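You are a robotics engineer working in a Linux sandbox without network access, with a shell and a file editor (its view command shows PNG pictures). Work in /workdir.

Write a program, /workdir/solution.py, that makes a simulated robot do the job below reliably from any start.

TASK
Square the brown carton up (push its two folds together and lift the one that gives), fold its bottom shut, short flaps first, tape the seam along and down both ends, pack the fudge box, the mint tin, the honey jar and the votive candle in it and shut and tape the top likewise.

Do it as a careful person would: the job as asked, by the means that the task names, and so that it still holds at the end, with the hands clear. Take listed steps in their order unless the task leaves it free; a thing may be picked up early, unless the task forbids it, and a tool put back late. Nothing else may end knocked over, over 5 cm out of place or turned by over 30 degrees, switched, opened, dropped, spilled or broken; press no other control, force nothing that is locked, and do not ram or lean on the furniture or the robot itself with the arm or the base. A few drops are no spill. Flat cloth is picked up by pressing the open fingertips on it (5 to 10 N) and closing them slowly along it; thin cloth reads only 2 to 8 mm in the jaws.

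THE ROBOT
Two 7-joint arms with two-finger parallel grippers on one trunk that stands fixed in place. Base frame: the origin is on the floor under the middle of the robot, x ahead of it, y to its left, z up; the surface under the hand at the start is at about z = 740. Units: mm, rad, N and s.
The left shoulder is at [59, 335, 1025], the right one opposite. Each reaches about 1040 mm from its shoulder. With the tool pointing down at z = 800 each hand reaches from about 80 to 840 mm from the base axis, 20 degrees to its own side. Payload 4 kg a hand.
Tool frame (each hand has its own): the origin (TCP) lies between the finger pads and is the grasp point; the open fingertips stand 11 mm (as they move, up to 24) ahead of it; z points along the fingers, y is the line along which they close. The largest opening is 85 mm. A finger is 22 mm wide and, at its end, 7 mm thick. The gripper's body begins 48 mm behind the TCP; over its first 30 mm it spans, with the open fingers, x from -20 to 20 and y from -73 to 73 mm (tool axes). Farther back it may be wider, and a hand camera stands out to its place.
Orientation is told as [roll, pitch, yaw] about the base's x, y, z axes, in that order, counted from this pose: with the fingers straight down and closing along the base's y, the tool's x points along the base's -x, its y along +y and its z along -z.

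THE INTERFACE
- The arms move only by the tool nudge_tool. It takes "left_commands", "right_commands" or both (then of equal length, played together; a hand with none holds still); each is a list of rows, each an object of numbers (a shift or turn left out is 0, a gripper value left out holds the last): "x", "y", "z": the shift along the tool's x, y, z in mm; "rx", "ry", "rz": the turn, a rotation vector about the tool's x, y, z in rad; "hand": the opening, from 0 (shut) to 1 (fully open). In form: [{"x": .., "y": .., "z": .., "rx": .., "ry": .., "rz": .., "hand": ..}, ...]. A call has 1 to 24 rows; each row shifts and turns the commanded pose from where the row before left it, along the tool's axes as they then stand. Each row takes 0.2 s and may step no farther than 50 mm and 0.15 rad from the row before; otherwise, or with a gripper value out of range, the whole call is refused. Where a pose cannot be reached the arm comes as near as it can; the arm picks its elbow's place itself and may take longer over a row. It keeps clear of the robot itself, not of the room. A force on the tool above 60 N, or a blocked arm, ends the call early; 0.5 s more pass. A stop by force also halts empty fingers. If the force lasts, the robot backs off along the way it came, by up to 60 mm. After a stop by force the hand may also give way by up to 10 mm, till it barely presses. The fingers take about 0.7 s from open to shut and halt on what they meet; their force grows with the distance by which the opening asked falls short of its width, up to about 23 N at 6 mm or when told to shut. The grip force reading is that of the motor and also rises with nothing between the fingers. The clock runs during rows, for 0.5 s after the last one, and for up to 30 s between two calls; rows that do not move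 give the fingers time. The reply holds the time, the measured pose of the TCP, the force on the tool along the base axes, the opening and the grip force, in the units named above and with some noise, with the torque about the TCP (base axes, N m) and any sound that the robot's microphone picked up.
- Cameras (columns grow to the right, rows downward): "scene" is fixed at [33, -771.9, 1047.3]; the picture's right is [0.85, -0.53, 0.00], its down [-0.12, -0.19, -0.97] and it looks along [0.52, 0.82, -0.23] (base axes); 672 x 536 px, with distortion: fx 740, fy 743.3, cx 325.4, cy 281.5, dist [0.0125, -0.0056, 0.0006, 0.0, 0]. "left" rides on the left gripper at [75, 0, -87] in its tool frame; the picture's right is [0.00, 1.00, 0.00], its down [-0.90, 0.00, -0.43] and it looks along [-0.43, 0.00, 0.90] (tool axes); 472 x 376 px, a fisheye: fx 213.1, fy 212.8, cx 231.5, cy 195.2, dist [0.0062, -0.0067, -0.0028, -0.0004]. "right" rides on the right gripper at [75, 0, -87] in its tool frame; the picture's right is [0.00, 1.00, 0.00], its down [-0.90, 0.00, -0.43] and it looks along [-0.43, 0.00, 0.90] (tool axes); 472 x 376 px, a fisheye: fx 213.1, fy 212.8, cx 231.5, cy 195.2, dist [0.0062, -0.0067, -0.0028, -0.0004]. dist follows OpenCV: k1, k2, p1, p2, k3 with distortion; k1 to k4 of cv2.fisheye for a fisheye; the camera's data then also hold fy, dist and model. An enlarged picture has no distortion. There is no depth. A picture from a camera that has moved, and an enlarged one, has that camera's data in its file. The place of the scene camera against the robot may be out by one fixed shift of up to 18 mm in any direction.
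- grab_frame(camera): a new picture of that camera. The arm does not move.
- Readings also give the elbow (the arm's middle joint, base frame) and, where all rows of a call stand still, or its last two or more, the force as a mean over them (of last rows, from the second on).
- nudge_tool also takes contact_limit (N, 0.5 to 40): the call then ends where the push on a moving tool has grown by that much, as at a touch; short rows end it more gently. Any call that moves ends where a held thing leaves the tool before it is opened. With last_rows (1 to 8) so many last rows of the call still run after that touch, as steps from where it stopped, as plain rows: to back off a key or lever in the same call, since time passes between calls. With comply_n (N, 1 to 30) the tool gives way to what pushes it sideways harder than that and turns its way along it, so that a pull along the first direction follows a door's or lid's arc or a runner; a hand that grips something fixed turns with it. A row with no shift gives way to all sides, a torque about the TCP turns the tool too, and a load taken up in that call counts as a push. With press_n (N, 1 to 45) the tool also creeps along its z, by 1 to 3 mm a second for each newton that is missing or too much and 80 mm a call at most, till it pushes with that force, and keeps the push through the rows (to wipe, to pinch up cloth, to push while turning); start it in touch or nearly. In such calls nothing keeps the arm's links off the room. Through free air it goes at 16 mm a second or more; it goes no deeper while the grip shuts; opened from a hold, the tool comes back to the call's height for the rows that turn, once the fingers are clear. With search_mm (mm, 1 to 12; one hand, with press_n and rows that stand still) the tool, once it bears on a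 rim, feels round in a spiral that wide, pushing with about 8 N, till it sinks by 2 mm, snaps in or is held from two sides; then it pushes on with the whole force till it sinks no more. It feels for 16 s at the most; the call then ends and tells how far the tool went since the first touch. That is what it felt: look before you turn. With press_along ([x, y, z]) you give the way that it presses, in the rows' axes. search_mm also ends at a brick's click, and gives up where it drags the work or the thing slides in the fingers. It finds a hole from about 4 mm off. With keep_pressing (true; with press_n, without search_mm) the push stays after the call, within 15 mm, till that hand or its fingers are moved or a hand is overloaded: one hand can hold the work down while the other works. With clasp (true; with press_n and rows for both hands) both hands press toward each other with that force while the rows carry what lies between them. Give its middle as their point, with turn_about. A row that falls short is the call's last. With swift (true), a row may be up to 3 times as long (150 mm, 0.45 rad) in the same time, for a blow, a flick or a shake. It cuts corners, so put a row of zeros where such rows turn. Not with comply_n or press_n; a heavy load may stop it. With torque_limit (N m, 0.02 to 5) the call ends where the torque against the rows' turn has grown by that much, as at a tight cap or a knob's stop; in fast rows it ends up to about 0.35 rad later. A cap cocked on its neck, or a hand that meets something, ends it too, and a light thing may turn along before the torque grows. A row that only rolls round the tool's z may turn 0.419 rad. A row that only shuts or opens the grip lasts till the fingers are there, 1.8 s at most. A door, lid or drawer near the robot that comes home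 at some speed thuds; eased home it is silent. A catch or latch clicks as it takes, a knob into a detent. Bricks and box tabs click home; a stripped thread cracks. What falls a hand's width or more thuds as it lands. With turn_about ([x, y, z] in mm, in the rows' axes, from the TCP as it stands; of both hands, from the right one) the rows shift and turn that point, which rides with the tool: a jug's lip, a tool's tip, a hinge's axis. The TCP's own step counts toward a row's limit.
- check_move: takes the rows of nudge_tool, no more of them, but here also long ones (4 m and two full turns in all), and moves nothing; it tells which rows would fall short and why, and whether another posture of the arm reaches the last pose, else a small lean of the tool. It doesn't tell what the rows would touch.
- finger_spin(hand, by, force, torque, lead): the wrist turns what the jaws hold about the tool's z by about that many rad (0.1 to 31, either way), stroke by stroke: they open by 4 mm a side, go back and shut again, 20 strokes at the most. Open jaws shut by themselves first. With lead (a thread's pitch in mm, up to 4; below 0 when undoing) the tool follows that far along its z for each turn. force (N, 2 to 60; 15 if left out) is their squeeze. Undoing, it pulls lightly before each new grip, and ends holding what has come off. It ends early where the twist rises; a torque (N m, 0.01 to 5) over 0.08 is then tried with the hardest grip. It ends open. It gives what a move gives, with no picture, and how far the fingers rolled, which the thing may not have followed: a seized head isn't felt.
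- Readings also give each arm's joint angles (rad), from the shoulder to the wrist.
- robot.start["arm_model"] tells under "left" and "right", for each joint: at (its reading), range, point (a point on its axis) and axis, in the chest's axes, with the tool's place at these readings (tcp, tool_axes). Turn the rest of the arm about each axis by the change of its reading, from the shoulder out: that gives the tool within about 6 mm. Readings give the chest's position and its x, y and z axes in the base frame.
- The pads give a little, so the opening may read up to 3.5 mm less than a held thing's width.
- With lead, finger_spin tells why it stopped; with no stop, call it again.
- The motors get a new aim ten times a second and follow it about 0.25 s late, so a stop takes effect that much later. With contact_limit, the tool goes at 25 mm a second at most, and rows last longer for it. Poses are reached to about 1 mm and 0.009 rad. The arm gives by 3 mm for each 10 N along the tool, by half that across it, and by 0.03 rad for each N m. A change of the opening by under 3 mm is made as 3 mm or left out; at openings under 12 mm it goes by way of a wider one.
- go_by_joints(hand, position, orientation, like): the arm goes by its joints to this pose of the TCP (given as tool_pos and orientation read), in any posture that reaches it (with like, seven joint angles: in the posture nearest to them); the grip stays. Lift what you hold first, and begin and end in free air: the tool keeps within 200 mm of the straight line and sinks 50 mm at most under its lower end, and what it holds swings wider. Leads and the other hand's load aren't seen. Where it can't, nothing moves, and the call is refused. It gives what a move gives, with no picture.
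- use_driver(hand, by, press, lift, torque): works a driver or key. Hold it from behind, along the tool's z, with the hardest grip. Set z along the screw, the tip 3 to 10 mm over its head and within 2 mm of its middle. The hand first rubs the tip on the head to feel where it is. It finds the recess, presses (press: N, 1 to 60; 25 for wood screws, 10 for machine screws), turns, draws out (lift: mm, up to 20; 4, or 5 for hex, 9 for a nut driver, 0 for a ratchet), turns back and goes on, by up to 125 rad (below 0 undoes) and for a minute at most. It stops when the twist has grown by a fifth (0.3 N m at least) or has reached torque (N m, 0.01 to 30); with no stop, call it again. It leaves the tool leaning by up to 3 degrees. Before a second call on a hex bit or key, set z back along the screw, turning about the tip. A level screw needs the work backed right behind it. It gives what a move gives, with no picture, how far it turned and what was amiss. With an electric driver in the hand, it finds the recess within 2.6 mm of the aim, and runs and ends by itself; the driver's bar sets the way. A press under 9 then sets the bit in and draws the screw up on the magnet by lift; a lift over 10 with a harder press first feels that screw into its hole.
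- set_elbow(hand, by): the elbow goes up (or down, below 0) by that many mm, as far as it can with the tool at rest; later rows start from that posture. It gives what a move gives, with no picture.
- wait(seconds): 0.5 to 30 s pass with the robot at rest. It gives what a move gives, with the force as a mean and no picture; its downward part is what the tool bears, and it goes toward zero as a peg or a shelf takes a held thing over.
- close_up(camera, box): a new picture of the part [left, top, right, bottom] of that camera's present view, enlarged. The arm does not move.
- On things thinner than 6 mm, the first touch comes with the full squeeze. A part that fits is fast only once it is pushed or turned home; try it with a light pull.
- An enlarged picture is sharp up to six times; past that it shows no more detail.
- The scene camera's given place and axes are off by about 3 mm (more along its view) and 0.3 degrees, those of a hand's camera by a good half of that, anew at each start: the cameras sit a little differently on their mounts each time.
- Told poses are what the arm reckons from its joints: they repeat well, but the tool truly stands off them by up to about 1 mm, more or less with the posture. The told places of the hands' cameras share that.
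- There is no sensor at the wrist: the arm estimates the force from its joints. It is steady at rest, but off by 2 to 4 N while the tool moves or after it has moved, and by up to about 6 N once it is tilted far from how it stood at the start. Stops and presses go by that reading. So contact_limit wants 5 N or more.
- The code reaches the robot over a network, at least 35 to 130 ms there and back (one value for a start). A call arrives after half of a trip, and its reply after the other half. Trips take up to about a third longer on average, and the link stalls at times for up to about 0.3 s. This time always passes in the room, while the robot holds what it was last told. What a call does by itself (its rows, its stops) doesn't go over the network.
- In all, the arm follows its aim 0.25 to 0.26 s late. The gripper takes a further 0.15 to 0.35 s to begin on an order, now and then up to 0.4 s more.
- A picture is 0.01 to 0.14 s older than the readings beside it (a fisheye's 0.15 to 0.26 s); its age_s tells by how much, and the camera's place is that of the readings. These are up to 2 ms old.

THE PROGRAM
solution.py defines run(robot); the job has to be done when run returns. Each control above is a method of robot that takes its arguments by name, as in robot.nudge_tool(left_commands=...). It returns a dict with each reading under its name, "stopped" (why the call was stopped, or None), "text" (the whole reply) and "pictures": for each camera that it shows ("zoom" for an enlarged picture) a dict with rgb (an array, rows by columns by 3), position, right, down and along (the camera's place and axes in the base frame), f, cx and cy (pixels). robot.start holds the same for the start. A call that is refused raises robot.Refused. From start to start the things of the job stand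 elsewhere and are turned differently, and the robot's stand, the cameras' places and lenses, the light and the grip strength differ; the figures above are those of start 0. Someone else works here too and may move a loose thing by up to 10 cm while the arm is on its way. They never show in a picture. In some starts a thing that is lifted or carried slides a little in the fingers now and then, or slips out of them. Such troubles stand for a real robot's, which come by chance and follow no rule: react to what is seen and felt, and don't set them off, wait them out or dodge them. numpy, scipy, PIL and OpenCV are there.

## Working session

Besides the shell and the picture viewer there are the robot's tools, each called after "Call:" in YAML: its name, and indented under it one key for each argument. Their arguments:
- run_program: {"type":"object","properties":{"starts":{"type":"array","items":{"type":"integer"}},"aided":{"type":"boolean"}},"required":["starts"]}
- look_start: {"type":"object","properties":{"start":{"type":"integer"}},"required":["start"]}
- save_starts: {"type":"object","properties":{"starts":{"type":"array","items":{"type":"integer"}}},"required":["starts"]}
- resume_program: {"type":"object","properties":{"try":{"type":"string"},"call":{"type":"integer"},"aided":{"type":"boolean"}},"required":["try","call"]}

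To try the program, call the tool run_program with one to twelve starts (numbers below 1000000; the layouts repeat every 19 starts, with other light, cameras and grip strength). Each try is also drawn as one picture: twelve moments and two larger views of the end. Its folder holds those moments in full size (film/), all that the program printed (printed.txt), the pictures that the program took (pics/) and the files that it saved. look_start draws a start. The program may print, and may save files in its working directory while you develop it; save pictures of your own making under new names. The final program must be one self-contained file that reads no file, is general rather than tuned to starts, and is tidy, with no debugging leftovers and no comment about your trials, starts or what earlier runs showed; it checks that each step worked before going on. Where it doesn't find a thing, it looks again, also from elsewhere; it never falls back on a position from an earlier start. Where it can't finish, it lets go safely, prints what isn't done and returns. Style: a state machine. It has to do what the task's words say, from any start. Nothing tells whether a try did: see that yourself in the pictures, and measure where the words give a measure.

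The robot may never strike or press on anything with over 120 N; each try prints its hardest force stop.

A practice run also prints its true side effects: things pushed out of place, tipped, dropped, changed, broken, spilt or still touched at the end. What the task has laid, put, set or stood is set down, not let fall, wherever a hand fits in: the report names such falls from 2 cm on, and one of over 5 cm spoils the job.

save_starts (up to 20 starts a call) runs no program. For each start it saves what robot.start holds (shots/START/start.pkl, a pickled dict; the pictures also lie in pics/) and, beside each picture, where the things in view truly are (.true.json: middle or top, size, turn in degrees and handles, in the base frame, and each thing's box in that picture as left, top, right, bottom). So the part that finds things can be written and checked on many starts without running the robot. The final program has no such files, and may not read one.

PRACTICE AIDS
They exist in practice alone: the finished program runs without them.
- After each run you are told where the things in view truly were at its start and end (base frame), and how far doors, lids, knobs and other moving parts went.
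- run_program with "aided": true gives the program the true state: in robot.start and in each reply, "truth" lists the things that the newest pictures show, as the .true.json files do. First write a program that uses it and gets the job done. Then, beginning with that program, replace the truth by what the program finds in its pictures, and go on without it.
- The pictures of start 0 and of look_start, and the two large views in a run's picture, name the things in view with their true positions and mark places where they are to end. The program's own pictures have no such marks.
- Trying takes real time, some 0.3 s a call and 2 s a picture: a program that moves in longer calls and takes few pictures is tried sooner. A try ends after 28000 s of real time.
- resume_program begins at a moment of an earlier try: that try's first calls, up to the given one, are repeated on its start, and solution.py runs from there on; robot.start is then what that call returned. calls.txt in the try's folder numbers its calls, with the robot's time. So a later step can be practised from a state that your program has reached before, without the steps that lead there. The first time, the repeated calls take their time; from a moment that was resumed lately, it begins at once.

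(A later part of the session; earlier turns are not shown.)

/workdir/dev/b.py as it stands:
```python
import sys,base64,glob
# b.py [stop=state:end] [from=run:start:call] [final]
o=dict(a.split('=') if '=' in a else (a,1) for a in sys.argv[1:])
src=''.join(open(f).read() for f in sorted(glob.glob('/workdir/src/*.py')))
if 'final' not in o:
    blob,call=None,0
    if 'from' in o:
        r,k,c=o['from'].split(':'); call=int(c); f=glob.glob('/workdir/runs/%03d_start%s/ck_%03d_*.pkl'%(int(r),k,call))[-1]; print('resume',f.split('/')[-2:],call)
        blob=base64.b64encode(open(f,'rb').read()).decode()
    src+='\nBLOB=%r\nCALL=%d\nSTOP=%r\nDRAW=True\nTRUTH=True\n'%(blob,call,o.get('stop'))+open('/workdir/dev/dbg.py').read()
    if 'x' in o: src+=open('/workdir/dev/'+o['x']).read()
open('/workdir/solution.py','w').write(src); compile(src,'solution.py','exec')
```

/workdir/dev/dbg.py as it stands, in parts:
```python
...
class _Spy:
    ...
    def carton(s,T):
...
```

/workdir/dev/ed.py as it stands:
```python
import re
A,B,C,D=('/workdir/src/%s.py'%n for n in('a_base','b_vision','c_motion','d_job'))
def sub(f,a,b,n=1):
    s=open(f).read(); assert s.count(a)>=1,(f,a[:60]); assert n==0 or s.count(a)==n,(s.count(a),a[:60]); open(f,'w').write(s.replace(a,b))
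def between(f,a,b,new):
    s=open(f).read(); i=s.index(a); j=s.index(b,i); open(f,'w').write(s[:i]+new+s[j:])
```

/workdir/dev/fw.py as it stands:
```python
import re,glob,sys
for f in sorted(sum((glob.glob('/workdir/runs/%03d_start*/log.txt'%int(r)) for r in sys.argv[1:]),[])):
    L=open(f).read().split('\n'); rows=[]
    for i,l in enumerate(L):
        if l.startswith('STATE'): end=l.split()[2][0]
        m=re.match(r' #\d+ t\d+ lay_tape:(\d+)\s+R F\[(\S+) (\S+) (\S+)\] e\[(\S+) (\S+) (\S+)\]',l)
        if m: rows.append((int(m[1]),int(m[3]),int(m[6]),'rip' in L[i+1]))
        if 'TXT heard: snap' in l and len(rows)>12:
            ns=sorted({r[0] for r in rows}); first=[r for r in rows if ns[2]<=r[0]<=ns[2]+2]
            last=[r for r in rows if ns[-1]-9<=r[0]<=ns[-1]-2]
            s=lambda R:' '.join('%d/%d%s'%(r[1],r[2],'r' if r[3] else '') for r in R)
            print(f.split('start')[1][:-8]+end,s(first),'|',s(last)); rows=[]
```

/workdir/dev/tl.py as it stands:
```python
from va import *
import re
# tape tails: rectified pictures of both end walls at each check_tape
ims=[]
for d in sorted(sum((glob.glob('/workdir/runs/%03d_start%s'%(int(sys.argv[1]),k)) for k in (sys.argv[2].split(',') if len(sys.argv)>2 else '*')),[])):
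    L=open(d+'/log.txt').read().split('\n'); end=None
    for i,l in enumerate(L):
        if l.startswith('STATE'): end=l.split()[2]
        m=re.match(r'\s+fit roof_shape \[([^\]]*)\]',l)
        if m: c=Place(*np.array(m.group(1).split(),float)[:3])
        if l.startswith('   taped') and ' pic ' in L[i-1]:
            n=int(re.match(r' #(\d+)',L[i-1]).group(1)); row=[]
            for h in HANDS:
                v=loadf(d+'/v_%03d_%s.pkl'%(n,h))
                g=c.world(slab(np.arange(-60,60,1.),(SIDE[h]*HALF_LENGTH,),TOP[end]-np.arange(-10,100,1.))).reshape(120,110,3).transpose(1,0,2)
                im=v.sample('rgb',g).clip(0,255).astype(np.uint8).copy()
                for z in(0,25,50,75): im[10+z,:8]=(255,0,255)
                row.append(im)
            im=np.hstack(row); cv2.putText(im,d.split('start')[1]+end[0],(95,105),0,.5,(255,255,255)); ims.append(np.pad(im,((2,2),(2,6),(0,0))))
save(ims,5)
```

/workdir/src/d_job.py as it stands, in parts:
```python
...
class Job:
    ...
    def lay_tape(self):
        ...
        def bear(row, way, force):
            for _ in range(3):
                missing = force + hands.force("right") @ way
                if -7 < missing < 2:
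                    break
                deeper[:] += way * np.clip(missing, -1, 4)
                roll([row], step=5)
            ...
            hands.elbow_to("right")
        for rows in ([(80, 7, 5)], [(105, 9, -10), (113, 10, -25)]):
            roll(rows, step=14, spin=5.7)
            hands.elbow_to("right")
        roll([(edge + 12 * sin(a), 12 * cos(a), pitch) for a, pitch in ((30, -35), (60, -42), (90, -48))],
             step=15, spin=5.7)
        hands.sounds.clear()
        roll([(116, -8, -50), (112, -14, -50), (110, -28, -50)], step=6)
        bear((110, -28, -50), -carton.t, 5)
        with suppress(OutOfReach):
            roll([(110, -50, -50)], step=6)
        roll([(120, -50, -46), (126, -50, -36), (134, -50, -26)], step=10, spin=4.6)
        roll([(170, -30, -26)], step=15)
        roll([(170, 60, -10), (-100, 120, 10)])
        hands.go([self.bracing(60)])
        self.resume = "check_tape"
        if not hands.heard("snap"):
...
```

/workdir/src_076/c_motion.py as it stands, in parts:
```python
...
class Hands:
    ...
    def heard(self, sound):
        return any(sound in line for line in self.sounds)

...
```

```bash
cd /workdir/dev && cat > e1.py <<'E'
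from ed import *
sub(D,"bear((110, -28, -50), -carton.t, 5)",'bear((110, -28, -50), -carton.t, 5 if hands.heard("rip") else 9)')
E
python3 e1.py; python3 tl.py 78; python3 b.py from=78:119:300
```

```text
resume ['078_start119', 'ck_300_spot_gun.pkl'] 300
```

View /workdir/pics/m.png

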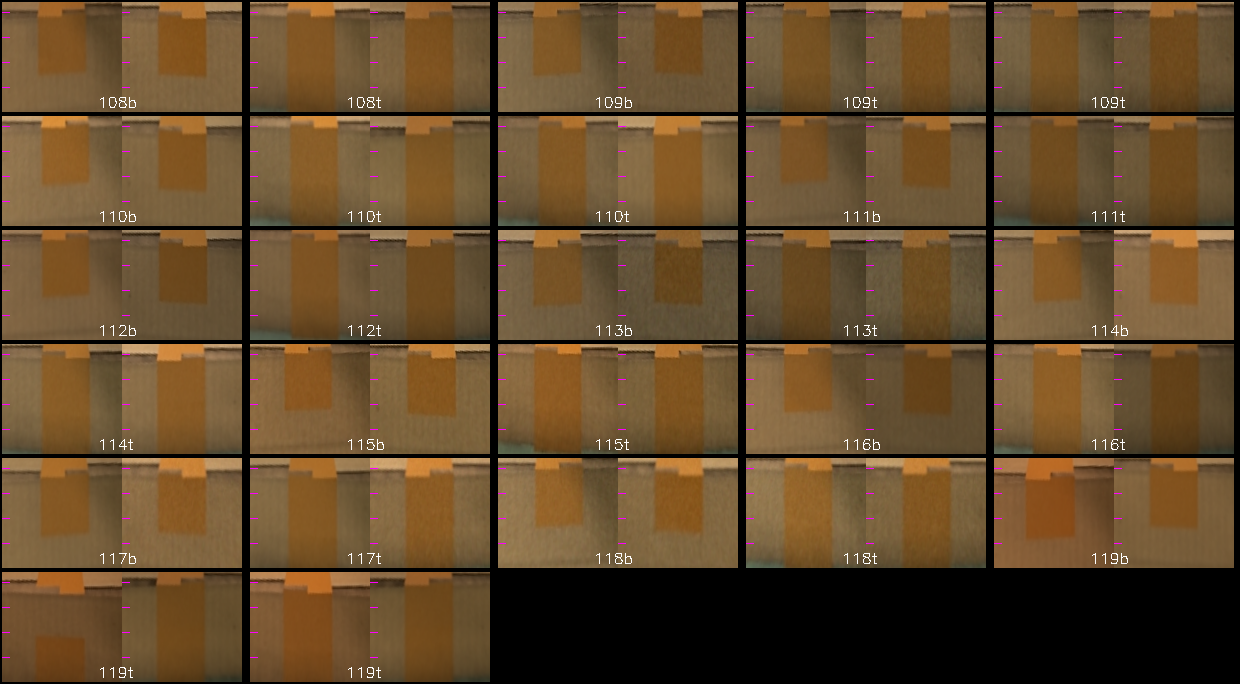

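Call:
resume_program:
  try: "078_start119"
  call: 300

```text
start 119: the program ran to its end; ended at 740 s after 77 calls; force stops 0; side effects: none; picture: runs/079_start119/film.png
truly, at the start (base frame, mm): brown carton middle [417.0, -267.0, 742.0], turned -86.0 degrees; fudge box middle [464.0, -42.0, 755.0], turned 66.0 degrees; brown carton inside top [372.0, -270.0, 818.0], turned -86.0 degrees; mint tin middle [452.0, 122.0, 752.0], turned -136.0 degrees; honey jar middle [294.0, -90.0, 761.0], turned 102.0 degrees; votive candle middle [295.0, 16.0, 759.0], turned 15.0 degrees; brown carton back wall middle [427.0, -417.0, 751.0], turned to 178.0 degrees (shut 90.0, open 0.0); brown carton back top flap middle [516.0, -411.0, 751.0], turned to 0.0 degrees (shut 90.0, open 0.0); brown carton right wall middle [430.0, -452.0, 744.0], turned to 2.0 degrees (shut 90.0, open 0.0); brown carton right top flap middle [514.0, -446.0, 744.0], turned to -0.0 degrees (shut 90.0, open 0.0); brown carton back bottom flap middle [339.0, -423.0, 751.0], turned to 0.0 degrees (shut 90.0, open 0.0); brown carton right bottom flap middle [345.0, -458.0, 744.0], turned to -0.0 degrees (shut 90.0, open 0.0); brown carton front top flap middle [505.0, -261.0, 742.0], turned to 0.0 degrees (shut 90.0, open 0.0); green tape gun middle [454.0, -636.0, 769.0], turned 5.0 degrees; brown carton left wall middle [414.0, -232.0, 748.0], turned to 2.0 degrees (shut 90.0, open 0.0); brown carton left top flap middle [499.0, -226.0, 748.0], turned to 0.0 degrees (shut 90.0, open 0.0)
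truly, at the end (base frame, mm): brown carton middle [530.0, -243.0, 792.0], turned -88.0 degrees; green tape gun middle [458.0, -633.0, 769.0], turned 6.0 degrees; brown carton right top flap middle [455.0, -322.0, 839.0], turned to 90.7 degrees (shut 90.0, open 0.0); brown carton left top flap middle [453.0, -175.0, 839.0], turned to 90.5 degrees (shut 90.0, open 0.0); brown carton left wall middle [450.0, -137.0, 792.0], turned to 87.5 degrees (shut 90.0, open 0.0); brown carton right wall middle [458.0, -360.0, 792.0], turned to 87.5 degrees (shut 90.0, open 0.0); brown carton back top flap middle [415.0, -253.0, 843.0], turned to 90.2 degrees (shut 90.0, open 0.0); brown carton front top flap middle [492.0, -244.0, 843.0], turned to 90.3 degrees (shut 90.0, open 0.0); brown carton back wall middle [377.0, -255.0, 792.0], turned to 92.5 degrees (shut 90.0, open 0.0)
truly, parts that move: brown carton back wall turns from 90 (shut) to 0 (open) degrees: 178 at the start, 45 to 178 on the way, 92.5 at the end; brown carton back top flap turns from 90 (shut) to 0 (open) degrees: 0 at the start, 0 to 90.4 on the way, 90.2 at the end; brown carton right wall turns from 90 (shut) to 0 (open) degrees: 2 at the start, 2 to 135 on the way, 87.5 at the end; brown carton right top flap turns from 90 (shut) to 0 (open) degrees: -0 at the start, -0 to 150.7 on the way, 90.7 at the end; brown carton back bottom flap turns from 90 (shut) to 0 (open) degrees: 0 at the start, 0 to 90.4 on the way, 90 at the end; brown carton right bottom flap turns from 90 (shut) to 0 (open) degrees: -0 at the start, -0 to 152.3 on the way, 89.7 at the end; brown carton front top flap turns from 90 (shut) to 0 (open) degrees: 0 at the start, 0 to 90.3 on the way, 90.3 at the end; brown carton left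 wall turns from 90 (shut) to 0 (open) degrees: 2 at the start, 2 to 135 on the way, 87.5 at the end
The carton is packed and taped.
```

```bash
cd /workdir/dev && python3 fw.py 79; rm -rf ../src_079; cp -r ../src ../src_079; python3 b.py
```

```text
119t -7/-4r | -2/0r -1/1 -1/1 0/1r 1/1 0/0 -3/0 2/3 3/4r 5/4r 5/5
```

Call:
run_program:
  starts: [120,121,122,123,124,125,126,127,128,129,130,131]

```text
start 120: the program ran to its end; ended at 855 s after 432 calls; force stops 0; side effects: none; picture: runs/080_start120/film.png
truly, at the start (base frame, mm): brown carton middle [435.0, -125.0, 742.0], turned -90.0 degrees; fudge box middle [465.0, 105.0, 755.0], turned -111.0 degrees; brown carton inside top [390.0, -125.0, 818.0], turned -90.0 degrees; mint tin middle [608.0, -8.0, 752.0], turned -43.0 degrees; honey jar middle [637.0, 164.0, 761.0], turned -59.0 degrees; votive candle middle [367.0, 227.0, 759.0], turned -26.0 degrees; brown carton back top flap middle [524.0, -275.0, 751.0], turned to 0.0 degrees (shut 90.0, open 0.0); brown carton back wall middle [435.0, -275.0, 751.0], turned to 178.0 degrees (shut 90.0, open 0.0); brown carton right top flap middle [520.0, -310.0, 744.0], turned to -0.0 degrees (shut 90.0, open 0.0); brown carton right wall middle [435.0, -310.0, 744.0], turned to 2.0 degrees (shut 90.0, open 0.0); brown carton front top flap middle [524.0, -125.0, 742.0], turned to 0.0 degrees (shut 90.0, open 0.0); brown carton left top flap middle [520.0, -90.0, 748.0], turned to 0.0 degrees (shut 90.0, open 0.0); brown carton back bottom flap middle [346.0, -275.0, 751.0], turned to 0.0 degrees (shut 90.0, open 0.0); brown carton left wall middle [435.0, -90.0, 748.0], turned to 2.0 degrees (shut 90.0, open 0.0); brown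 carton right bottom flap middle [350.0, -310.0, 744.0], turned to -0.0 degrees (shut 90.0, open 0.0); brown carton front bottom flap middle [346.0, -125.0, 742.0], turned to 0.0 degrees (shut 90.0, open 0.0)
truly, at the end (base frame, mm): brown carton middle [508.0, -192.0, 792.0], turned -86.0 degrees; green tape gun middle [449.0, -541.0, 769.0], turned 10.0 degrees; brown carton left top flap middle [428.0, -126.0, 837.0], turned to 92.6 degrees (shut 90.0, open 0.0); brown carton right top flap middle [435.0, -273.0, 839.0], turned to 90.7 degrees (shut 90.0, open 0.0); brown carton left wall middle [424.0, -88.0, 792.0], turned to 87.5 degrees (shut 90.0, open 0.0); brown carton right wall middle [439.0, -311.0, 792.0], turned to 87.5 degrees (shut 90.0, open 0.0); brown carton back top flap middle [393.0, -205.0, 843.0], turned to 90.2 degrees (shut 90.0, open 0.0); brown carton front top flap middle [470.0, -194.0, 843.0], turned to 90.4 degrees (shut 90.0, open 0.0); brown carton back wall middle [355.0, -208.0, 792.0], turned to 92.5 degrees (shut 90.0, open 0.0)
truly, parts that move: brown carton back top flap turns from 90 (shut) to 0 (open) degrees: 0 at the start, 0 to 90.4 on the way, 90.2 at the end; brown carton back wall turns from 90 (shut) to 0 (open) degrees: 178 at the start, 45 to 178 on the way, 92.5 at the end; brown carton right top flap turns from 90 (shut) to 0 (open) degrees: -0 at the start, -0 to 150.5 on the way, 90.7 at the end; brown carton right wall turns from 90 (shut) to 0 (open) degrees: 2 at the start, 2 to 135 on the way, 87.5 at the end; brown carton front top flap turns from 90 (shut) to 0 (open) degrees: 0 at the start, 0 to 90.4 on the way, 90.4 at the end; brown carton left top flap turns from 90 (shut) to 0 (open) degrees: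 0 at the start, 0 to 153.7 on the way, 92.6 at the end; brown carton back bottom flap turns from 90 (shut) to 0 (open) degrees: 0 at the start, 0 to 90.3 on the way, 90 at the end; brown carton left wall turns from 90 (shut) to 0 (open) degrees: 2 at the start, 2 to 135 on the way, 87.5 at the end
tape (bottom): the tape gun slipped out of the right hand
spot_gun (bottom): the tape gun does not lie where it did
The carton is packed and taped.

start 121: the program ran to its end; ended at 723 s after 378 calls; force stops 0; side effects: none; picture: runs/080_start121/film.png
truly, at the start (base frame, mm): brown carton middle [502.0, -146.0, 742.0], turned -113.0 degrees; fudge box middle [540.0, 170.0, 755.0], turned 110.0 degrees; brown carton inside top [461.0, -129.0, 818.0], turned -113.0 degrees; mint tin middle [455.0, 71.0, 752.0], turned -73.0 degrees; honey jar middle [565.0, 45.0, 761.0], turned 3.0 degrees; votive candle middle [656.0, 103.0, 759.0], turned 38.0 degrees; brown carton back wall middle [444.0, -284.0, 751.0], turned to 178.0 degrees (shut 90.0, open 0.0); brown carton back top flap middle [525.0, -319.0, 751.0], turned to 0.0 degrees (shut 90.0, open 0.0); brown carton left wall middle [516.0, -114.0, 748.0], turned to 2.0 degrees (shut 90.0, open 0.0); brown carton front top flap middle [584.0, -181.0, 742.0], turned to 0.0 degrees (shut 90.0, open 0.0); brown carton left top flap middle [594.0, -147.0, 748.0], turned to 0.0 degrees (shut 90.0, open 0.0); brown carton back bottom flap middle [362.0, -249.0, 751.0], turned to 0.0 degrees (shut 90.0, open 0.0); brown carton front bottom flap middle [421.0, -111.0, 742.0], turned to 0.0 degrees (shut 90.0, open 0.0); brown carton left bottom flap middle [438.0, -81.0, 748.0], turned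 to 0.0 degrees (shut 90.0, open 0.0); brown carton right bottom flap middle [352.0, -283.0, 744.0], turned to -0.0 degrees (shut 90.0, open 0.0); leaflet middle [854.0, -205.0, 873.0], turned -88.0 degrees
truly, at the end (base frame, mm): brown carton middle [524.0, -192.0, 792.0], turned -88.0 degrees; brown carton right top flap middle [450.0, -272.0, 839.0], turned to 90.6 degrees (shut 90.0, open 0.0); brown carton left top flap middle [446.0, -125.0, 838.0], turned to 91.9 degrees (shut 90.0, open 0.0); brown carton right wall middle [453.0, -310.0, 792.0], turned to 87.4 degrees (shut 90.0, open 0.0); brown carton left wall middle [443.0, -87.0, 792.0], turned to 87.4 degrees (shut 90.0, open 0.0); green tape gun middle [563.0, -684.0, 769.0], turned 28.0 degrees; brown carton back top flap middle [409.0, -203.0, 843.0], turned to 90.2 degrees (shut 90.0, open 0.0); brown carton front top flap middle [486.0, -193.0, 843.0], turned to 90.3 degrees (shut 90.0, open 0.0); brown carton left bottom flap middle [446.0, -125.0, 745.0], turned to 89.7 degrees (shut 90.0, open 0.0); brown carton back wall middle [371.0, -205.0, 792.0], turned to 92.6 degrees (shut 90.0, open 0.0)
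truly, parts that move: brown carton back wall turns from 90 (shut) to 0 (open) degrees: 178 at the start, 45 to 178 on the way, 92.6 at the end; brown carton back top flap turns from 90 (shut) to 0 (open) degrees: 0 at the start, 0 to 90.4 on the way, 90.2 at the end; brown carton left wall turns from 90 (shut) to 0 (open) degrees: 2 at the start, 2 to 135 on the way, 87.4 at the end; brown carton front top flap turns from 90 (shut) to 0 (open) degrees: 0 at the start, 0 to 90.4 on the way, 90.3 at the end; brown carton left top flap turns from 90 (shut) to 0 (open) degrees: 0 at the start, 0 to 152.7 on the way, 91.9 at the end; brown carton back bottom flap turns from 90 (shut) to 0 (open) degrees: 0 at the start, 0 to 90.3 on the way, 90 at the end; brown carton front bottom flap turns from 90 (shut) to 0 (open) degrees: 0 at the start, 0 to 90.4 on the way, 90 at the end; brown carton left bottom flap turns from 90 (shut) to 0 (open) degrees: 0 at the start, 0 to 152.5 on the way, 89.7 at the end
The carton is packed and taped.

start 122: the program ran to its end; ended at 1042 s after 562 calls; force stops 0; side effects: none; picture: runs/080_start122/film.png
truly, at the start (base frame, mm): brown carton middle [385.0, -75.0, 742.0], turned -90.0 degrees; fudge box middle [570.0, 153.0, 755.0], turned -160.0 degrees; brown carton inside top [340.0, -75.0, 818.0], turned -90.0 degrees; mint tin middle [381.0, 174.0, 752.0], turned -168.0 degrees; honey jar middle [494.0, 275.0, 761.0], turned 158.0 degrees; votive candle middle [243.0, 197.0, 759.0], turned -108.0 degrees; brown carton left top flap middle [470.0, -40.0, 748.0], turned to 0.0 degrees (shut 90.0, open 0.0); brown carton front top flap middle [474.0, -75.0, 742.0], turned to 0.0 degrees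 (shut 90.0, open 0.0); brown carton left wall middle [385.0, -40.0, 748.0], turned to 2.0 degrees (shut 90.0, open 0.0); brown carton back top flap middle [474.0, -225.0, 751.0], turned to 0.0 degrees (shut 90.0, open 0.0); brown carton back wall middle [385.0, -225.0, 751.0], turned to 178.0 degrees (shut 90.0, open 0.0); brown carton left bottom flap middle [300.0, -40.0, 748.0], turned to 0.0 degrees (shut 90.0, open 0.0); brown carton front bottom flap middle [296.0, -75.0, 742.0], turned to 0.0 degrees (shut 90.0, open 0.0); leaflet middle [729.0, -150.0, 873.0], turned -90.0 degrees; brown carton back bottom flap middle [296.0, -225.0, 751.0], turned to 0.0 degrees (shut 90.0, open 0.0)
truly, at the end (base frame, mm): brown carton middle [518.0, -199.0, 792.0], turned -90.0 degrees; green tape gun middle [494.0, -491.0, 769.0], turned 8.0 degrees; brown carton right top flap middle [439.0, -276.0, 839.0], turned to 90.5 degrees (shut 90.0, open 0.0); brown carton left top flap middle [443.0, -129.0, 838.0], turned to 91.7 degrees (shut 90.0, open 0.0); brown carton right wall middle [441.0, -314.0, 792.0], turned to 87.5 degrees (shut 90.0, open 0.0); brown carton left wall middle [441.0, -91.0, 792.0], turned to 87.5 degrees (shut 90.0, open 0.0); brown carton back top flap middle [402.0, -206.0, 843.0], turned to 90.2 degrees (shut 90.0, open 0.0); brown carton front top flap middle [480.0, -199.0, 843.0], turned to 90.3 degrees (shut 90.0, open 0.0)
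truly, parts that move: brown carton left top flap turns from 90 (shut) to 0 (open) degrees: 0 at the start, 0 to 152.7 on the way, 91.7 at the end; brown carton front top flap turns from 90 (shut) to 0 (open) degrees: 0 at the start, 0 to 90.4 on the way, 90.3 at the end; brown carton left wall turns from 90 (shut) to 0 (open) degrees: 2 at the start, 2 to 135 on the way, 87.5 at the end; brown carton back top flap turns from 90 (shut) to 0 (open) degrees: 0 at the start, 0 to 90.4 on the way, 90.2 at the end; brown carton back wall turns from 90 (shut) to 0 (open) degrees: 178 at the start, 45 to 178 on the way, 92.5 at the end; brown carton left bottom flap turns from 90 (shut) to 0 (open) degrees: 0 at the start, 0 to 152 on the way, 89.7 at the end; brown carton front bottom flap turns from 90 (shut) to 0 (open) degrees: 0 at the start, 0 to 90.4 on the way, 90 at the end; brown carton back bottom flap turns from 90 (shut) to 0 (open) degrees: 0 at the start, 0 to 90.4 on the way, 90 at the end
tape (top): the tape gun slipped out of the right hand
spot_gun (top): the tape gun does not lie where it did
check_tape (top): the tape does not lie on the seam
tape (top): the carton has been pushed off its station
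The carton is packed and taped.

start 123: the program ran to its end; ended at 787 s after 426 calls; force stops 0; side effects: none; picture: runs/080_start123/film.png
truly, at the start (base frame, mm): brown carton middle [566.0, 84.0, 742.0], turned -95.0 degrees; fudge box middle [519.0, 400.0, 755.0], turned -129.0 degrees; brown carton inside top [522.0, 88.0, 818.0], turned -95.0 degrees; mint tin middle [371.0, 146.0, 752.0], turned 138.0 degrees; honey jar middle [661.0, 246.0, 761.0], turned 72.0 degrees; votive candle middle [583.0, 252.0, 759.0], turned 179.0 degrees; brown carton back bottom flap middle [465.0, -58.0, 751.0], turned to 0.0 degrees (shut 90.0, open 0.0); brown carton right bottom flap middle [466.0, -94.0, 744.0], turned to -0.0 degrees (shut 90.0, open 0.0); brown carton back wall middle [554.0, -66.0, 751.0], turned to 178.0 degrees (shut 90.0, open 0.0); brown carton left bottom flap middle [484.0, 126.0, 748.0], turned to 0.0 degrees (shut 90.0, open 0.0); brown carton back top flap middle [642.0, -73.0, 751.0], turned to 0.0 degrees (shut 90.0, open 0.0); brown carton left wall middle [569.0, 119.0, 748.0], turned to 2.0 degrees (shut 90.0, open 0.0); brown carton front bottom flap middle [478.0, 91.0, 742.0], turned to 0.0 degrees (shut 90.0, open 0.0); brown carton left top flap middle [654.0, 112.0, 748.0], turned to 0.0 degrees (shut 90.0, open 0.0); brown carton front top flap middle [655.0, 77.0, 742.0], turned to 0.0 degrees (shut 90.0, open 0.0); leaflet middle [809.0, -126.0, 873.0], turned -90.0 degrees
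truly, at the end (base frame, mm): brown carton middle [490.0, -163.0, 792.0], turned -88.0 degrees; brown carton right top flap middle [415.0, -242.0, 839.0], turned to 90.6 degrees (shut 90.0, open 0.0); brown carton left top flap middle [412.0, -95.0, 838.0], turned to 91.2 degrees (shut 90.0, open 0.0); brown carton left wall middle [409.0, -57.0, 792.0], turned to 87.4 degrees (shut 90.0, open 0.0); brown carton right wall middle [418.0, -280.0, 792.0], turned to 87.4 degrees (shut 90.0, open 0.0); green tape gun middle [536.0, -406.0, 769.0], turned 23.0 degrees; brown carton back top flap middle [375.0, -173.0, 843.0], turned to 90.2 degrees (shut 90.0, open 0.0); brown carton front top flap middle [452.0, -164.0, 843.0], turned to 90.3 degrees (shut 90.0, open 0.0)
truly, parts that move: brown carton back bottom flap turns from 90 (shut) to 0 (open) degrees: 0 at the start, 0 to 90.4 on the way, 90 at the end; brown carton right bottom flap turns from 90 (shut) to 0 (open) degrees: -0 at the start, -0 to 152.3 on the way, 89.7 at the end; brown carton back wall turns from 90 (shut) to 0 (open) degrees: 178 at the start, 45 to 178 on the way, 92.6 at the end; brown carton left bottom flap turns from 90 (shut) to 0 (open) degrees: 0 at the start, 0 to 151.8 on the way, 89.7 at the end; brown carton back top flap turns from 90 (shut) to 0 (open) degrees: 0 at the start, 0 to 90.4 on the way, 90.2 at the end; brown carton left wall turns from 90 (shut) to 0 (open) degrees: 2 at the start, 2 to 135 on the way, 87.4 at the end; brown carton front bottom flap turns from 90 (shut) to 0 (open) degrees: 0 at the start, 0 to 90.4 on the way, 90 at the end; brown carton left top flap turns from 90 (shut) to 0 (open) degrees: 0 at the start, 0 to 151.6 on the way, 91.2 at the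 end
pack (top): the fudge box slipped out of the left hand
pack (top): the fudge box slipped out of the left hand
The carton is packed and taped.

start 124: the program ran to its end; ended at 740 s after 390 calls; force stops 0; side effects: none; picture: runs/080_start124/film.png
truly, at the start (base frame, mm): brown carton middle [494.0, -64.0, 742.0], turned -96.0 degrees; fudge box middle [671.0, 163.0, 755.0], turned -94.0 degrees; brown carton inside top [450.0, -59.0, 818.0], turned -96.0 degrees; mint tin middle [508.0, 191.0, 752.0], turned 98.0 degrees; honey jar middle [660.0, 296.0, 761.0], turned 48.0 degrees; votive candle middle [502.0, 307.0, 759.0], turned 74.0 degrees; brown carton back wall middle [478.0, -213.0, 751.0], turned to 178.0 degrees (shut 90.0, open 0.0); brown carton back top flap middle [566.0, -222.0, 751.0], turned to 0.0 degrees (shut 90.0, open 0.0); brown carton front top flap middle [582.0, -73.0, 742.0], turned to 0.0 degrees (shut 90.0, open 0.0); brown carton left wall middle [498.0, -29.0, 748.0], turned to 2.0 degrees (shut 90.0, open 0.0); brown carton left top flap middle [582.0, -38.0, 748.0], turned to 0.0 degrees (shut 90.0, open 0.0); brown carton back bottom flap middle [390.0, -204.0, 751.0], turned to 0.0 degrees (shut 90.0, open 0.0); brown carton front bottom flap middle [406.0, -55.0, 742.0], turned to 0.0 degrees (shut 90.0, open 0.0); brown carton right bottom flap middle [390.0, -239.0, 744.0], turned to -0.0 degrees (shut 90.0, open 0.0); brown carton left bottom flap middle [413.0, -20.0, 748.0], turned to 0.0 degrees (shut 90.0, open 0.0); green tape gun middle [573.0, -411.0, 769.0], turned -6.0 degrees
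truly, at the end (base frame, mm): brown carton middle [517.0, -185.0, 792.0], turned -90.0 degrees; brown carton right top flap middle [440.0, -263.0, 839.0], turned to 90.6 degrees (shut 90.0, open 0.0); brown carton left top flap middle [442.0, -115.0, 839.0], turned to 90.3 degrees (shut 90.0, open 0.0); brown carton right wall middle [441.0, -301.0, 792.0], turned to 87.5 degrees (shut 90.0, open 0.0); brown carton left wall middle [440.0, -77.0, 792.0], turned to 87.5 degrees (shut 90.0, open 0.0); green tape gun middle [578.0, -412.0, 769.0], turned -6.0 degrees; brown carton back top flap middle [402.0, -192.0, 843.0], turned to 90.2 degrees (shut 90.0, open 0.0); brown carton front top flap middle [479.0, -185.0, 843.0], turned to 90.3 degrees (shut 90.0, open 0.0)
truly, parts that move: brown carton back wall turns from 90 (shut) to 0 (open) degrees: 178 at the start, 45 to 178 on the way, 92.5 at the end; brown carton back top flap turns from 90 (shut) to 0 (open) degrees: 0 at the start, 0 to 90.4 on the way, 90.2 at the end; brown carton front top flap turns from 90 (shut) to 0 (open) degrees: 0 at the start, -0.1 to 90.3 on the way, 90.3 at the end; brown carton left wall turns from 90 (shut) to 0 (open) degrees: 2 at the start, 2 to 135 on the way, 87.5 at the end; brown carton left top flap turns from 90 (shut) to 0 (open) degrees: 0 at the start, 0 to 149.9 on the way, 90.3 at the end; brown carton back bottom flap turns from 90 (shut) to 0 (open) degrees: 0 at the start, 0 to 90.4 on the way, 90 at the end; brown carton front bottom flap turns from 90 (shut) to 0 (open) degrees: 0 at the start, 0 to 90.4 on the way, 90 at the end; brown carton right bottom flap turns from 90 (shut) to 0 (open) degrees: -0 at the start, -0 to 154.1 on the way, 89.7 at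 the end
pack (top): the fudge box has been moved
The carton is packed and taped.

start 125: the program ran to its end; ended at 973 s after 524 calls; force stops 0; side effects: none; picture: runs/080_start125/film.png
truly, at the start (base frame, mm): fudge box middle [286.0, 29.0, 755.0], turned -17.0 degrees; brown carton inside top [302.0, -195.0, 818.0], turned -77.0 degrees; mint tin middle [517.0, 77.0, 752.0], turned -99.0 degrees; honey jar middle [345.0, 124.0, 761.0], turned -25.0 degrees; votive candle middle [482.0, -32.0, 759.0], turned -95.0 degrees; green tape gun middle [391.0, -519.0, 769.0], turned -16.0 degrees; brown carton back top flap middle [466.0, -310.0, 751.0], turned to 0.0 degrees (shut 90.0, open 0.0); brown carton right wall middle [388.0, -365.0, 744.0], turned to 2.0 degrees (shut 90.0, open 0.0); leaflet middle [720.0, -260.0, 873.0], turned -90.0 degrees; brown carton left top flap middle [420.0, -131.0, 748.0], turned to 0.0 degrees (shut 90.0, open 0.0); brown carton back wall middle [380.0, -331.0, 751.0], turned to 178.0 degrees (shut 90.0, open 0.0); brown carton left wall middle [337.0, -151.0, 748.0], turned to 2.0 degrees (shut 90.0, open 0.0); brown carton front top flap middle [431.0, -164.0, 742.0], turned to 0.0 degrees (shut 90.0, open 0.0); brown carton right bottom flap middle [305.0, -384.0, 744.0], turned to -0.0 degrees (shut 90.0, open 0.0); brown carton left bottom flap middle [254.0, -170.0, 748.0], turned to 0.0 degrees (shut 90.0, open 0.0); brown carton back bottom flap middle [293.0, -351.0, 751.0], turned to 0.0 degrees (shut 90.0, open 0.0)
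truly, at the end (base frame, mm): brown carton middle [520.0, -227.0, 792.0], turned -89.0 degrees; green tape gun middle [416.0, -526.0, 769.0], turned -17.0 degrees; brown carton left top flap middle [443.0, -155.0, 839.0], turned to 90.7 degrees (shut 90.0, open 0.0); brown carton right top flap middle [444.0, -302.0, 839.0], turned to 90.7 degrees (shut 90.0, open 0.0); brown carton left wall middle [442.0, -117.0, 792.0], turned to 89.4 degrees (shut 90.0, open 0.0); brown carton right wall middle [445.0, -340.0, 792.0], turned to 89.4 degrees (shut 90.0, open 0.0); brown carton back top flap middle [405.0, -230.0, 843.0], turned to 90.2 degrees (shut 90.0, open 0.0); brown carton front top flap middle [482.0, -227.0, 843.0], turned to 90.3 degrees (shut 90.0, open 0.0)
truly, parts that move: brown carton back top flap turns from 90 (shut) to 0 (open) degrees: 0 at the start, 0 to 90.4 on the way, 90.2 at the end; brown carton right wall turns from 90 (shut) to 0 (open) degrees: 2 at the start, 2 to 135 on the way, 89.4 at the end; brown carton left top flap turns from 90 (shut) to 0 (open) degrees: 0 at the start, 0 to 148.6 on the way, 90.7 at the end; brown carton back wall turns from 90 (shut) to 0 (open) degrees: 178 at the start, 45 to 178 on the way, 90.6 at the end; brown carton left wall turns from 90 (shut) to 0 (open) degrees: 2 at the start, 2 to 135 on the way, 89.4 at the end; brown carton front top flap turns from 90 (shut) to 0 (open) degrees: 0 at the start, 0 to 90.4 on the way, 90.3 at the end; brown carton right bottom flap turns from 90 (shut) to 0 (open) degrees: -0 at the start, -0 to 153.2 on the way, 89.7 at the end; brown carton left bottom flap turns from 90 (shut) to 0 (open) degrees: 0 at the start, 0 to 150.4 on the way, 89.7 at the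 end
tape (bottom): the tape gun slipped out of the right hand
tape (bottom): the carton has been pushed off its station
tape (bottom): the tape gun slipped out of the right hand
tape (bottom): the tape gun slipped out of the right hand
spot_gun (bottom): the tape gun does not lie where it did
The carton is packed and taped.

start 126: the program ran to its end; ended at 735 s after 387 calls; force stops 0; side effects: none; picture: runs/080_start126/film.png
truly, at the start (base frame, mm): brown carton middle [538.0, -158.0, 742.0], turned -90.0 degrees; fudge box middle [675.0, 30.0, 755.0], turned -12.0 degrees; brown carton inside top [493.0, -158.0, 818.0], turned -90.0 degrees; mint tin middle [417.0, 68.0, 752.0], turned -161.0 degrees; honey jar middle [363.0, -56.0, 761.0], turned 69.0 degrees; votive candle middle [446.0, 232.0, 759.0], turned -146.0 degrees; brown carton back bottom flap middle [448.0, -308.0, 751.0], turned to 0.0 degrees (shut 90.0, open 0.0); brown carton back wall middle [537.0, -308.0, 751.0], turned to 178.0 degrees (shut 90.0, open 0.0); brown carton right bottom flap middle [452.0, -343.0, 744.0], turned to -0.0 degrees (shut 90.0, open 0.0); brown carton right wall middle [537.0, -344.0, 744.0], turned to 2.0 degrees (shut 90.0, open 0.0); brown carton left wall middle [538.0, -123.0, 748.0], turned to 2.0 degrees (shut 90.0, open 0.0); brown carton front bottom flap middle [449.0, -158.0, 742.0], turned to 0.0 degrees (shut 90.0, open 0.0); brown carton left bottom flap middle [453.0, -123.0, 748.0], turned to 0.0 degrees (shut 90.0, open 0.0); brown carton left top flap middle [623.0, -124.0, 748.0], turned to 0.0 degrees (shut 90.0, open 0.0); brown carton back top flap middle [626.0, -309.0, 751.0], turned to 0.0 degrees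 (shut 90.0, open 0.0); brown carton front top flap middle [627.0, -159.0, 742.0], turned to 0.0 degrees (shut 90.0, open 0.0)
truly, at the end (base frame, mm): brown carton middle [525.0, -256.0, 792.0], turned -89.0 degrees; green tape gun middle [514.0, -514.0, 769.0], turned 8.0 degrees; brown carton left top flap middle [449.0, -187.0, 839.0], turned to 90.3 degrees (shut 90.0, open 0.0); brown carton right top flap middle [448.0, -334.0, 839.0], turned to 90.7 degrees (shut 90.0, open 0.0); brown carton left wall middle [447.0, -148.0, 792.0], turned to 87.5 degrees (shut 90.0, open 0.0); brown carton right wall middle [450.0, -372.0, 792.0], turned to 87.5 degrees (shut 90.0, open 0.0); brown carton back top flap middle [410.0, -264.0, 843.0], turned to 90.2 degrees (shut 90.0, open 0.0); brown carton front top flap middle [487.0, -257.0, 843.0], turned to 90.3 degrees (shut 90.0, open 0.0)
truly, parts that move: brown carton back bottom flap turns from 90 (shut) to 0 (open) degrees: 0 at the start, 0 to 90.4 on the way, 90 at the end; brown carton back wall turns from 90 (shut) to 0 (open) degrees: 178 at the start, 45 to 178 on the way, 92.5 at the end; brown carton right bottom flap turns from 90 (shut) to 0 (open) degrees: -0 at the start, -0 to 151.3 on the way, 89.7 at the end; brown carton right wall turns from 90 (shut) to 0 (open) degrees: 2 at the start, 2 to 135 on the way, 87.5 at the end; brown carton left wall turns from 90 (shut) to 0 (open) degrees: 2 at the start, 2 to 135 on the way, 87.5 at the end; brown carton front bottom flap turns from 90 (shut) to 0 (open) degrees: 0 at the start, 0 to 90.4 on the way, 90 at the end; brown carton left bottom flap turns from 90 (shut) to 0 (open) degrees: 0 at the start, 0 to 152.9 on the way, 89.7 at the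 end; brown carton left top flap turns from 90 (shut) to 0 (open) degrees: 0 at the start, 0 to 149.5 on the way, 90.3 at the end
pack (top): the fudge box has been moved
The carton is packed and taped.

start 127: the program ran to its end; ended at 753 s after 385 calls; force stops 0; side effects: none; picture: runs/080_start127/film.png
truly, at the start (base frame, mm): brown carton middle [344.0, -186.0, 742.0], turned -71.0 degrees; fudge box middle [607.0, 204.0, 755.0], turned -28.0 degrees; brown carton inside top [301.0, -200.0, 818.0], turned -71.0 degrees; mint tin middle [345.0, 160.0, 752.0], turned -91.0 degrees; honey jar middle [438.0, 36.0, 761.0], turned -8.0 degrees; votive candle middle [536.0, -82.0, 759.0], turned 161.0 degrees; brown carton back top flap middle [476.0, -299.0, 751.0], turned to 0.0 degrees (shut 90.0, open 0.0); brown carton right top flap middle [483.0, -334.0, 744.0], turned to -0.0 degrees (shut 90.0, open 0.0); brown carton back wall middle [392.0, -328.0, 751.0], turned to 178.0 degrees (shut 90.0, open 0.0); brown carton right wall middle [403.0, -361.0, 744.0], turned to 2.0 degrees (shut 90.0, open 0.0); brown carton front top flap middle [428.0, -157.0, 742.0], turned to 0.0 degrees (shut 90.0, open 0.0); brown carton back bottom flap middle [307.0, -356.0, 751.0], turned to 0.0 degrees (shut 90.0, open 0.0); brown carton left top flap middle [413.0, -125.0, 748.0], turned to 0.0 degrees (shut 90.0, open 0.0); brown carton right bottom flap middle [322.0, -388.0, 744.0], turned to -0.0 degrees (shut 90.0, open 0.0); brown carton left wall middle [332.0, -152.0, 748.0], turned to 2.0 degrees (shut 90.0, open 0.0); green tape gun middle [430.0, -526.0, 769.0], turned 24.0 degrees
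truly, at the end (base frame, mm): brown carton middle [498.0, -266.0, 792.0], turned -90.0 degrees; green tape gun middle [434.0, -525.0, 769.0], turned 23.0 degrees; brown carton right top flap middle [421.0, -343.0, 839.0], turned to 90.5 degrees (shut 90.0, open 0.0); brown carton right wall middle [422.0, -381.0, 792.0], turned to 87.5 degrees (shut 90.0, open 0.0); brown carton left top flap middle [423.0, -196.0, 838.0], turned to 91.6 degrees (shut 90.0, open 0.0); brown carton left wall middle [421.0, -158.0, 792.0], turned to 87.5 degrees (shut 90.0, open 0.0); brown carton back top flap middle [383.0, -273.0, 843.0], turned to 90.2 degrees (shut 90.0, open 0.0); brown carton front top flap middle [460.0, -266.0, 843.0], turned to 90.3 degrees (shut 90.0, open 0.0); brown carton back wall middle [345.0, -273.0, 792.0], turned to 92.5 degrees (shut 90.0, open 0.0)
truly, parts that move: brown carton back top flap turns from 90 (shut) to 0 (open) degrees: 0 at the start, 0 to 90.4 on the way, 90.2 at the end; brown carton right top flap turns from 90 (shut) to 0 (open) degrees: -0 at the start, -0 to 150.4 on the way, 90.5 at the end; brown carton back wall turns from 90 (shut) to 0 (open) degrees: 178 at the start, 45 to 178 on the way, 92.5 at the end; brown carton right wall turns from 90 (shut) to 0 (open) degrees: 2 at the start, 2 to 135 on the way, 87.5 at the end; brown carton front top flap turns from 90 (shut) to 0 (open) degrees: 0 at the start, 0 to 90.4 on the way, 90.3 at the end; brown carton back bottom flap turns from 90 (shut) to 0 (open) degrees: 0 at the start, 0 to 90.3 on the way, 90 at the end; brown carton left top flap turns from 90 (shut) to 0 (open) degrees: 0 at the start, 0 to 152.4 on the way, 91.6 at the end; brown carton right bottom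 flap turns from 90 (shut) to 0 (open) degrees: -0 at the start, -0 to 150.1 on the way, 89.7 at the end
pack (top): the mint tin has been moved
The carton is packed and taped.

start 128: the program ran to its end; ended at 703 s after 378 calls; force stops 0; side effects: none; picture: runs/080_start128/film.png
truly, at the start (base frame, mm): brown carton middle [324.0, -94.0, 742.0], turned -72.0 degrees; fudge box middle [590.0, 67.0, 755.0], turned 159.0 degrees; brown carton inside top [281.0, -107.0, 818.0], turned -72.0 degrees; mint tin middle [319.0, 152.0, 752.0], turned 27.0 degrees; honey jar middle [421.0, 112.0, 761.0], turned -176.0 degrees; votive candle middle [372.0, 280.0, 759.0], turned -97.0 degrees; leaflet middle [670.0, -221.0, 873.0], turned -87.0 degrees; brown carton back top flap middle [454.0, -209.0, 751.0], turned to 0.0 degrees (shut 90.0, open 0.0); brown carton right top flap middle [461.0, -243.0, 744.0], turned to -0.0 degrees (shut 90.0, open 0.0); brown carton back wall middle [370.0, -236.0, 751.0], turned to 178.0 degrees (shut 90.0, open 0.0); brown carton right wall middle [381.0, -270.0, 744.0], turned to 2.0 degrees (shut 90.0, open 0.0); brown carton front top flap middle [408.0, -66.0, 742.0], turned to 0.0 degrees (shut 90.0, open 0.0); brown carton left top flap middle [394.0, -34.0, 748.0], turned to 0.0 degrees (shut 90.0, open 0.0); brown carton back bottom flap middle [285.0, -263.0, 751.0], turned to 0.0 degrees (shut 90.0, open 0.0); brown carton right bottom flap middle [300.0, -296.0, 744.0], turned to -0.0 degrees (shut 90.0, open 0.0); brown carton left wall middle [313.0, -60.0, 748.0], turned to 2.0 degrees (shut 90.0, open 0.0)
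truly, at the end (base frame, mm): brown carton middle [470.0, -214.0, 792.0], turned -90.0 degrees; green tape gun middle [419.0, -565.0, 769.0], turned -6.0 degrees; brown carton right top flap middle [392.0, -290.0, 839.0], turned to 90.7 degrees (shut 90.0, open 0.0); brown carton left top flap middle [395.0, -143.0, 837.0], turned to 92.6 degrees (shut 90.0, open 0.0); brown carton right wall middle [393.0, -329.0, 792.0], turned to 87.4 degrees (shut 90.0, open 0.0); brown carton left wall middle [394.0, -105.0, 792.0], turned to 87.4 degrees (shut 90.0, open 0.0); brown carton back top flap middle [355.0, -220.0, 843.0], turned to 90.2 degrees (shut 90.0, open 0.0); brown carton front top flap middle [432.0, -214.0, 843.0], turned to 90.4 degrees (shut 90.0, open 0.0)
truly, parts that move: brown carton back top flap turns from 90 (shut) to 0 (open) degrees: 0 at the start, 0 to 90.4 on the way, 90.2 at the end; brown carton right top flap turns from 90 (shut) to 0 (open) degrees: -0 at the start, -0 to 150.6 on the way, 90.7 at the end; brown carton back wall turns from 90 (shut) to 0 (open) degrees: 178 at the start, 45 to 178 on the way, 92.6 at the end; brown carton right wall turns from 90 (shut) to 0 (open) degrees: 2 at the start, 2 to 135 on the way, 87.4 at the end; brown carton front top flap turns from 90 (shut) to 0 (open) degrees: 0 at the start, 0 to 90.4 on the way, 90.4 at the end; brown carton left top flap turns from 90 (shut) to 0 (open) degrees: 0 at the start, 0 to 153.9 on the way, 92.6 at the end; brown carton back bottom flap turns from 90 (shut) to 0 (open) degrees: 0 at the start, 0 to 90.4 on the way, 90 at the end; brown carton right bottom flap turns from 90 (shut) to 0 (open) degrees: -0 at the start, -0 to 153 on the way, 89.7 at the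 end
The carton is packed and taped.

start 129: the program ran to its end; ended at 676 s after 360 calls; force stops 0; side effects: none; picture: runs/080_start129/film.png
truly, at the start (base frame, mm): brown carton middle [485.0, -156.0, 742.0], turned -80.0 degrees; fudge box middle [581.0, 67.0, 755.0], turned 152.0 degrees; brown carton inside top [441.0, -164.0, 818.0], turned -80.0 degrees; mint tin middle [319.0, 51.0, 752.0], turned -99.0 degrees; honey jar middle [428.0, 45.0, 761.0], turned -162.0 degrees; votive candle middle [312.0, 131.0, 759.0], turned 59.0 degrees; brown carton back wall middle [512.0, -304.0, 751.0], turned to 178.0 degrees (shut 90.0, open 0.0); brown carton back top flap middle [599.0, -288.0, 751.0], turned to 0.0 degrees (shut 90.0, open 0.0); brown carton right wall middle [518.0, -339.0, 744.0], turned to 2.0 degrees (shut 90.0, open 0.0); brown carton right top flap middle [601.0, -323.0, 744.0], turned to -0.0 degrees (shut 90.0, open 0.0); brown carton back bottom flap middle [424.0, -320.0, 751.0], turned to 0.0 degrees (shut 90.0, open 0.0); brown carton right bottom flap middle [434.0, -354.0, 744.0], turned to -0.0 degrees (shut 90.0, open 0.0); brown carton front top flap middle [572.0, -140.0, 742.0], turned to 0.0 degrees (shut 90.0, open 0.0); leaflet middle [798.0, -253.0, 873.0], turned -75.0 degrees; brown carton left wall middle [478.0, -122.0, 748.0], turned to 2.0 degrees (shut 90.0, open 0.0); brown carton left top flap middle [562.0, -107.0, 748.0], turned to 0.0 degrees (shut 90.0, open 0.0)
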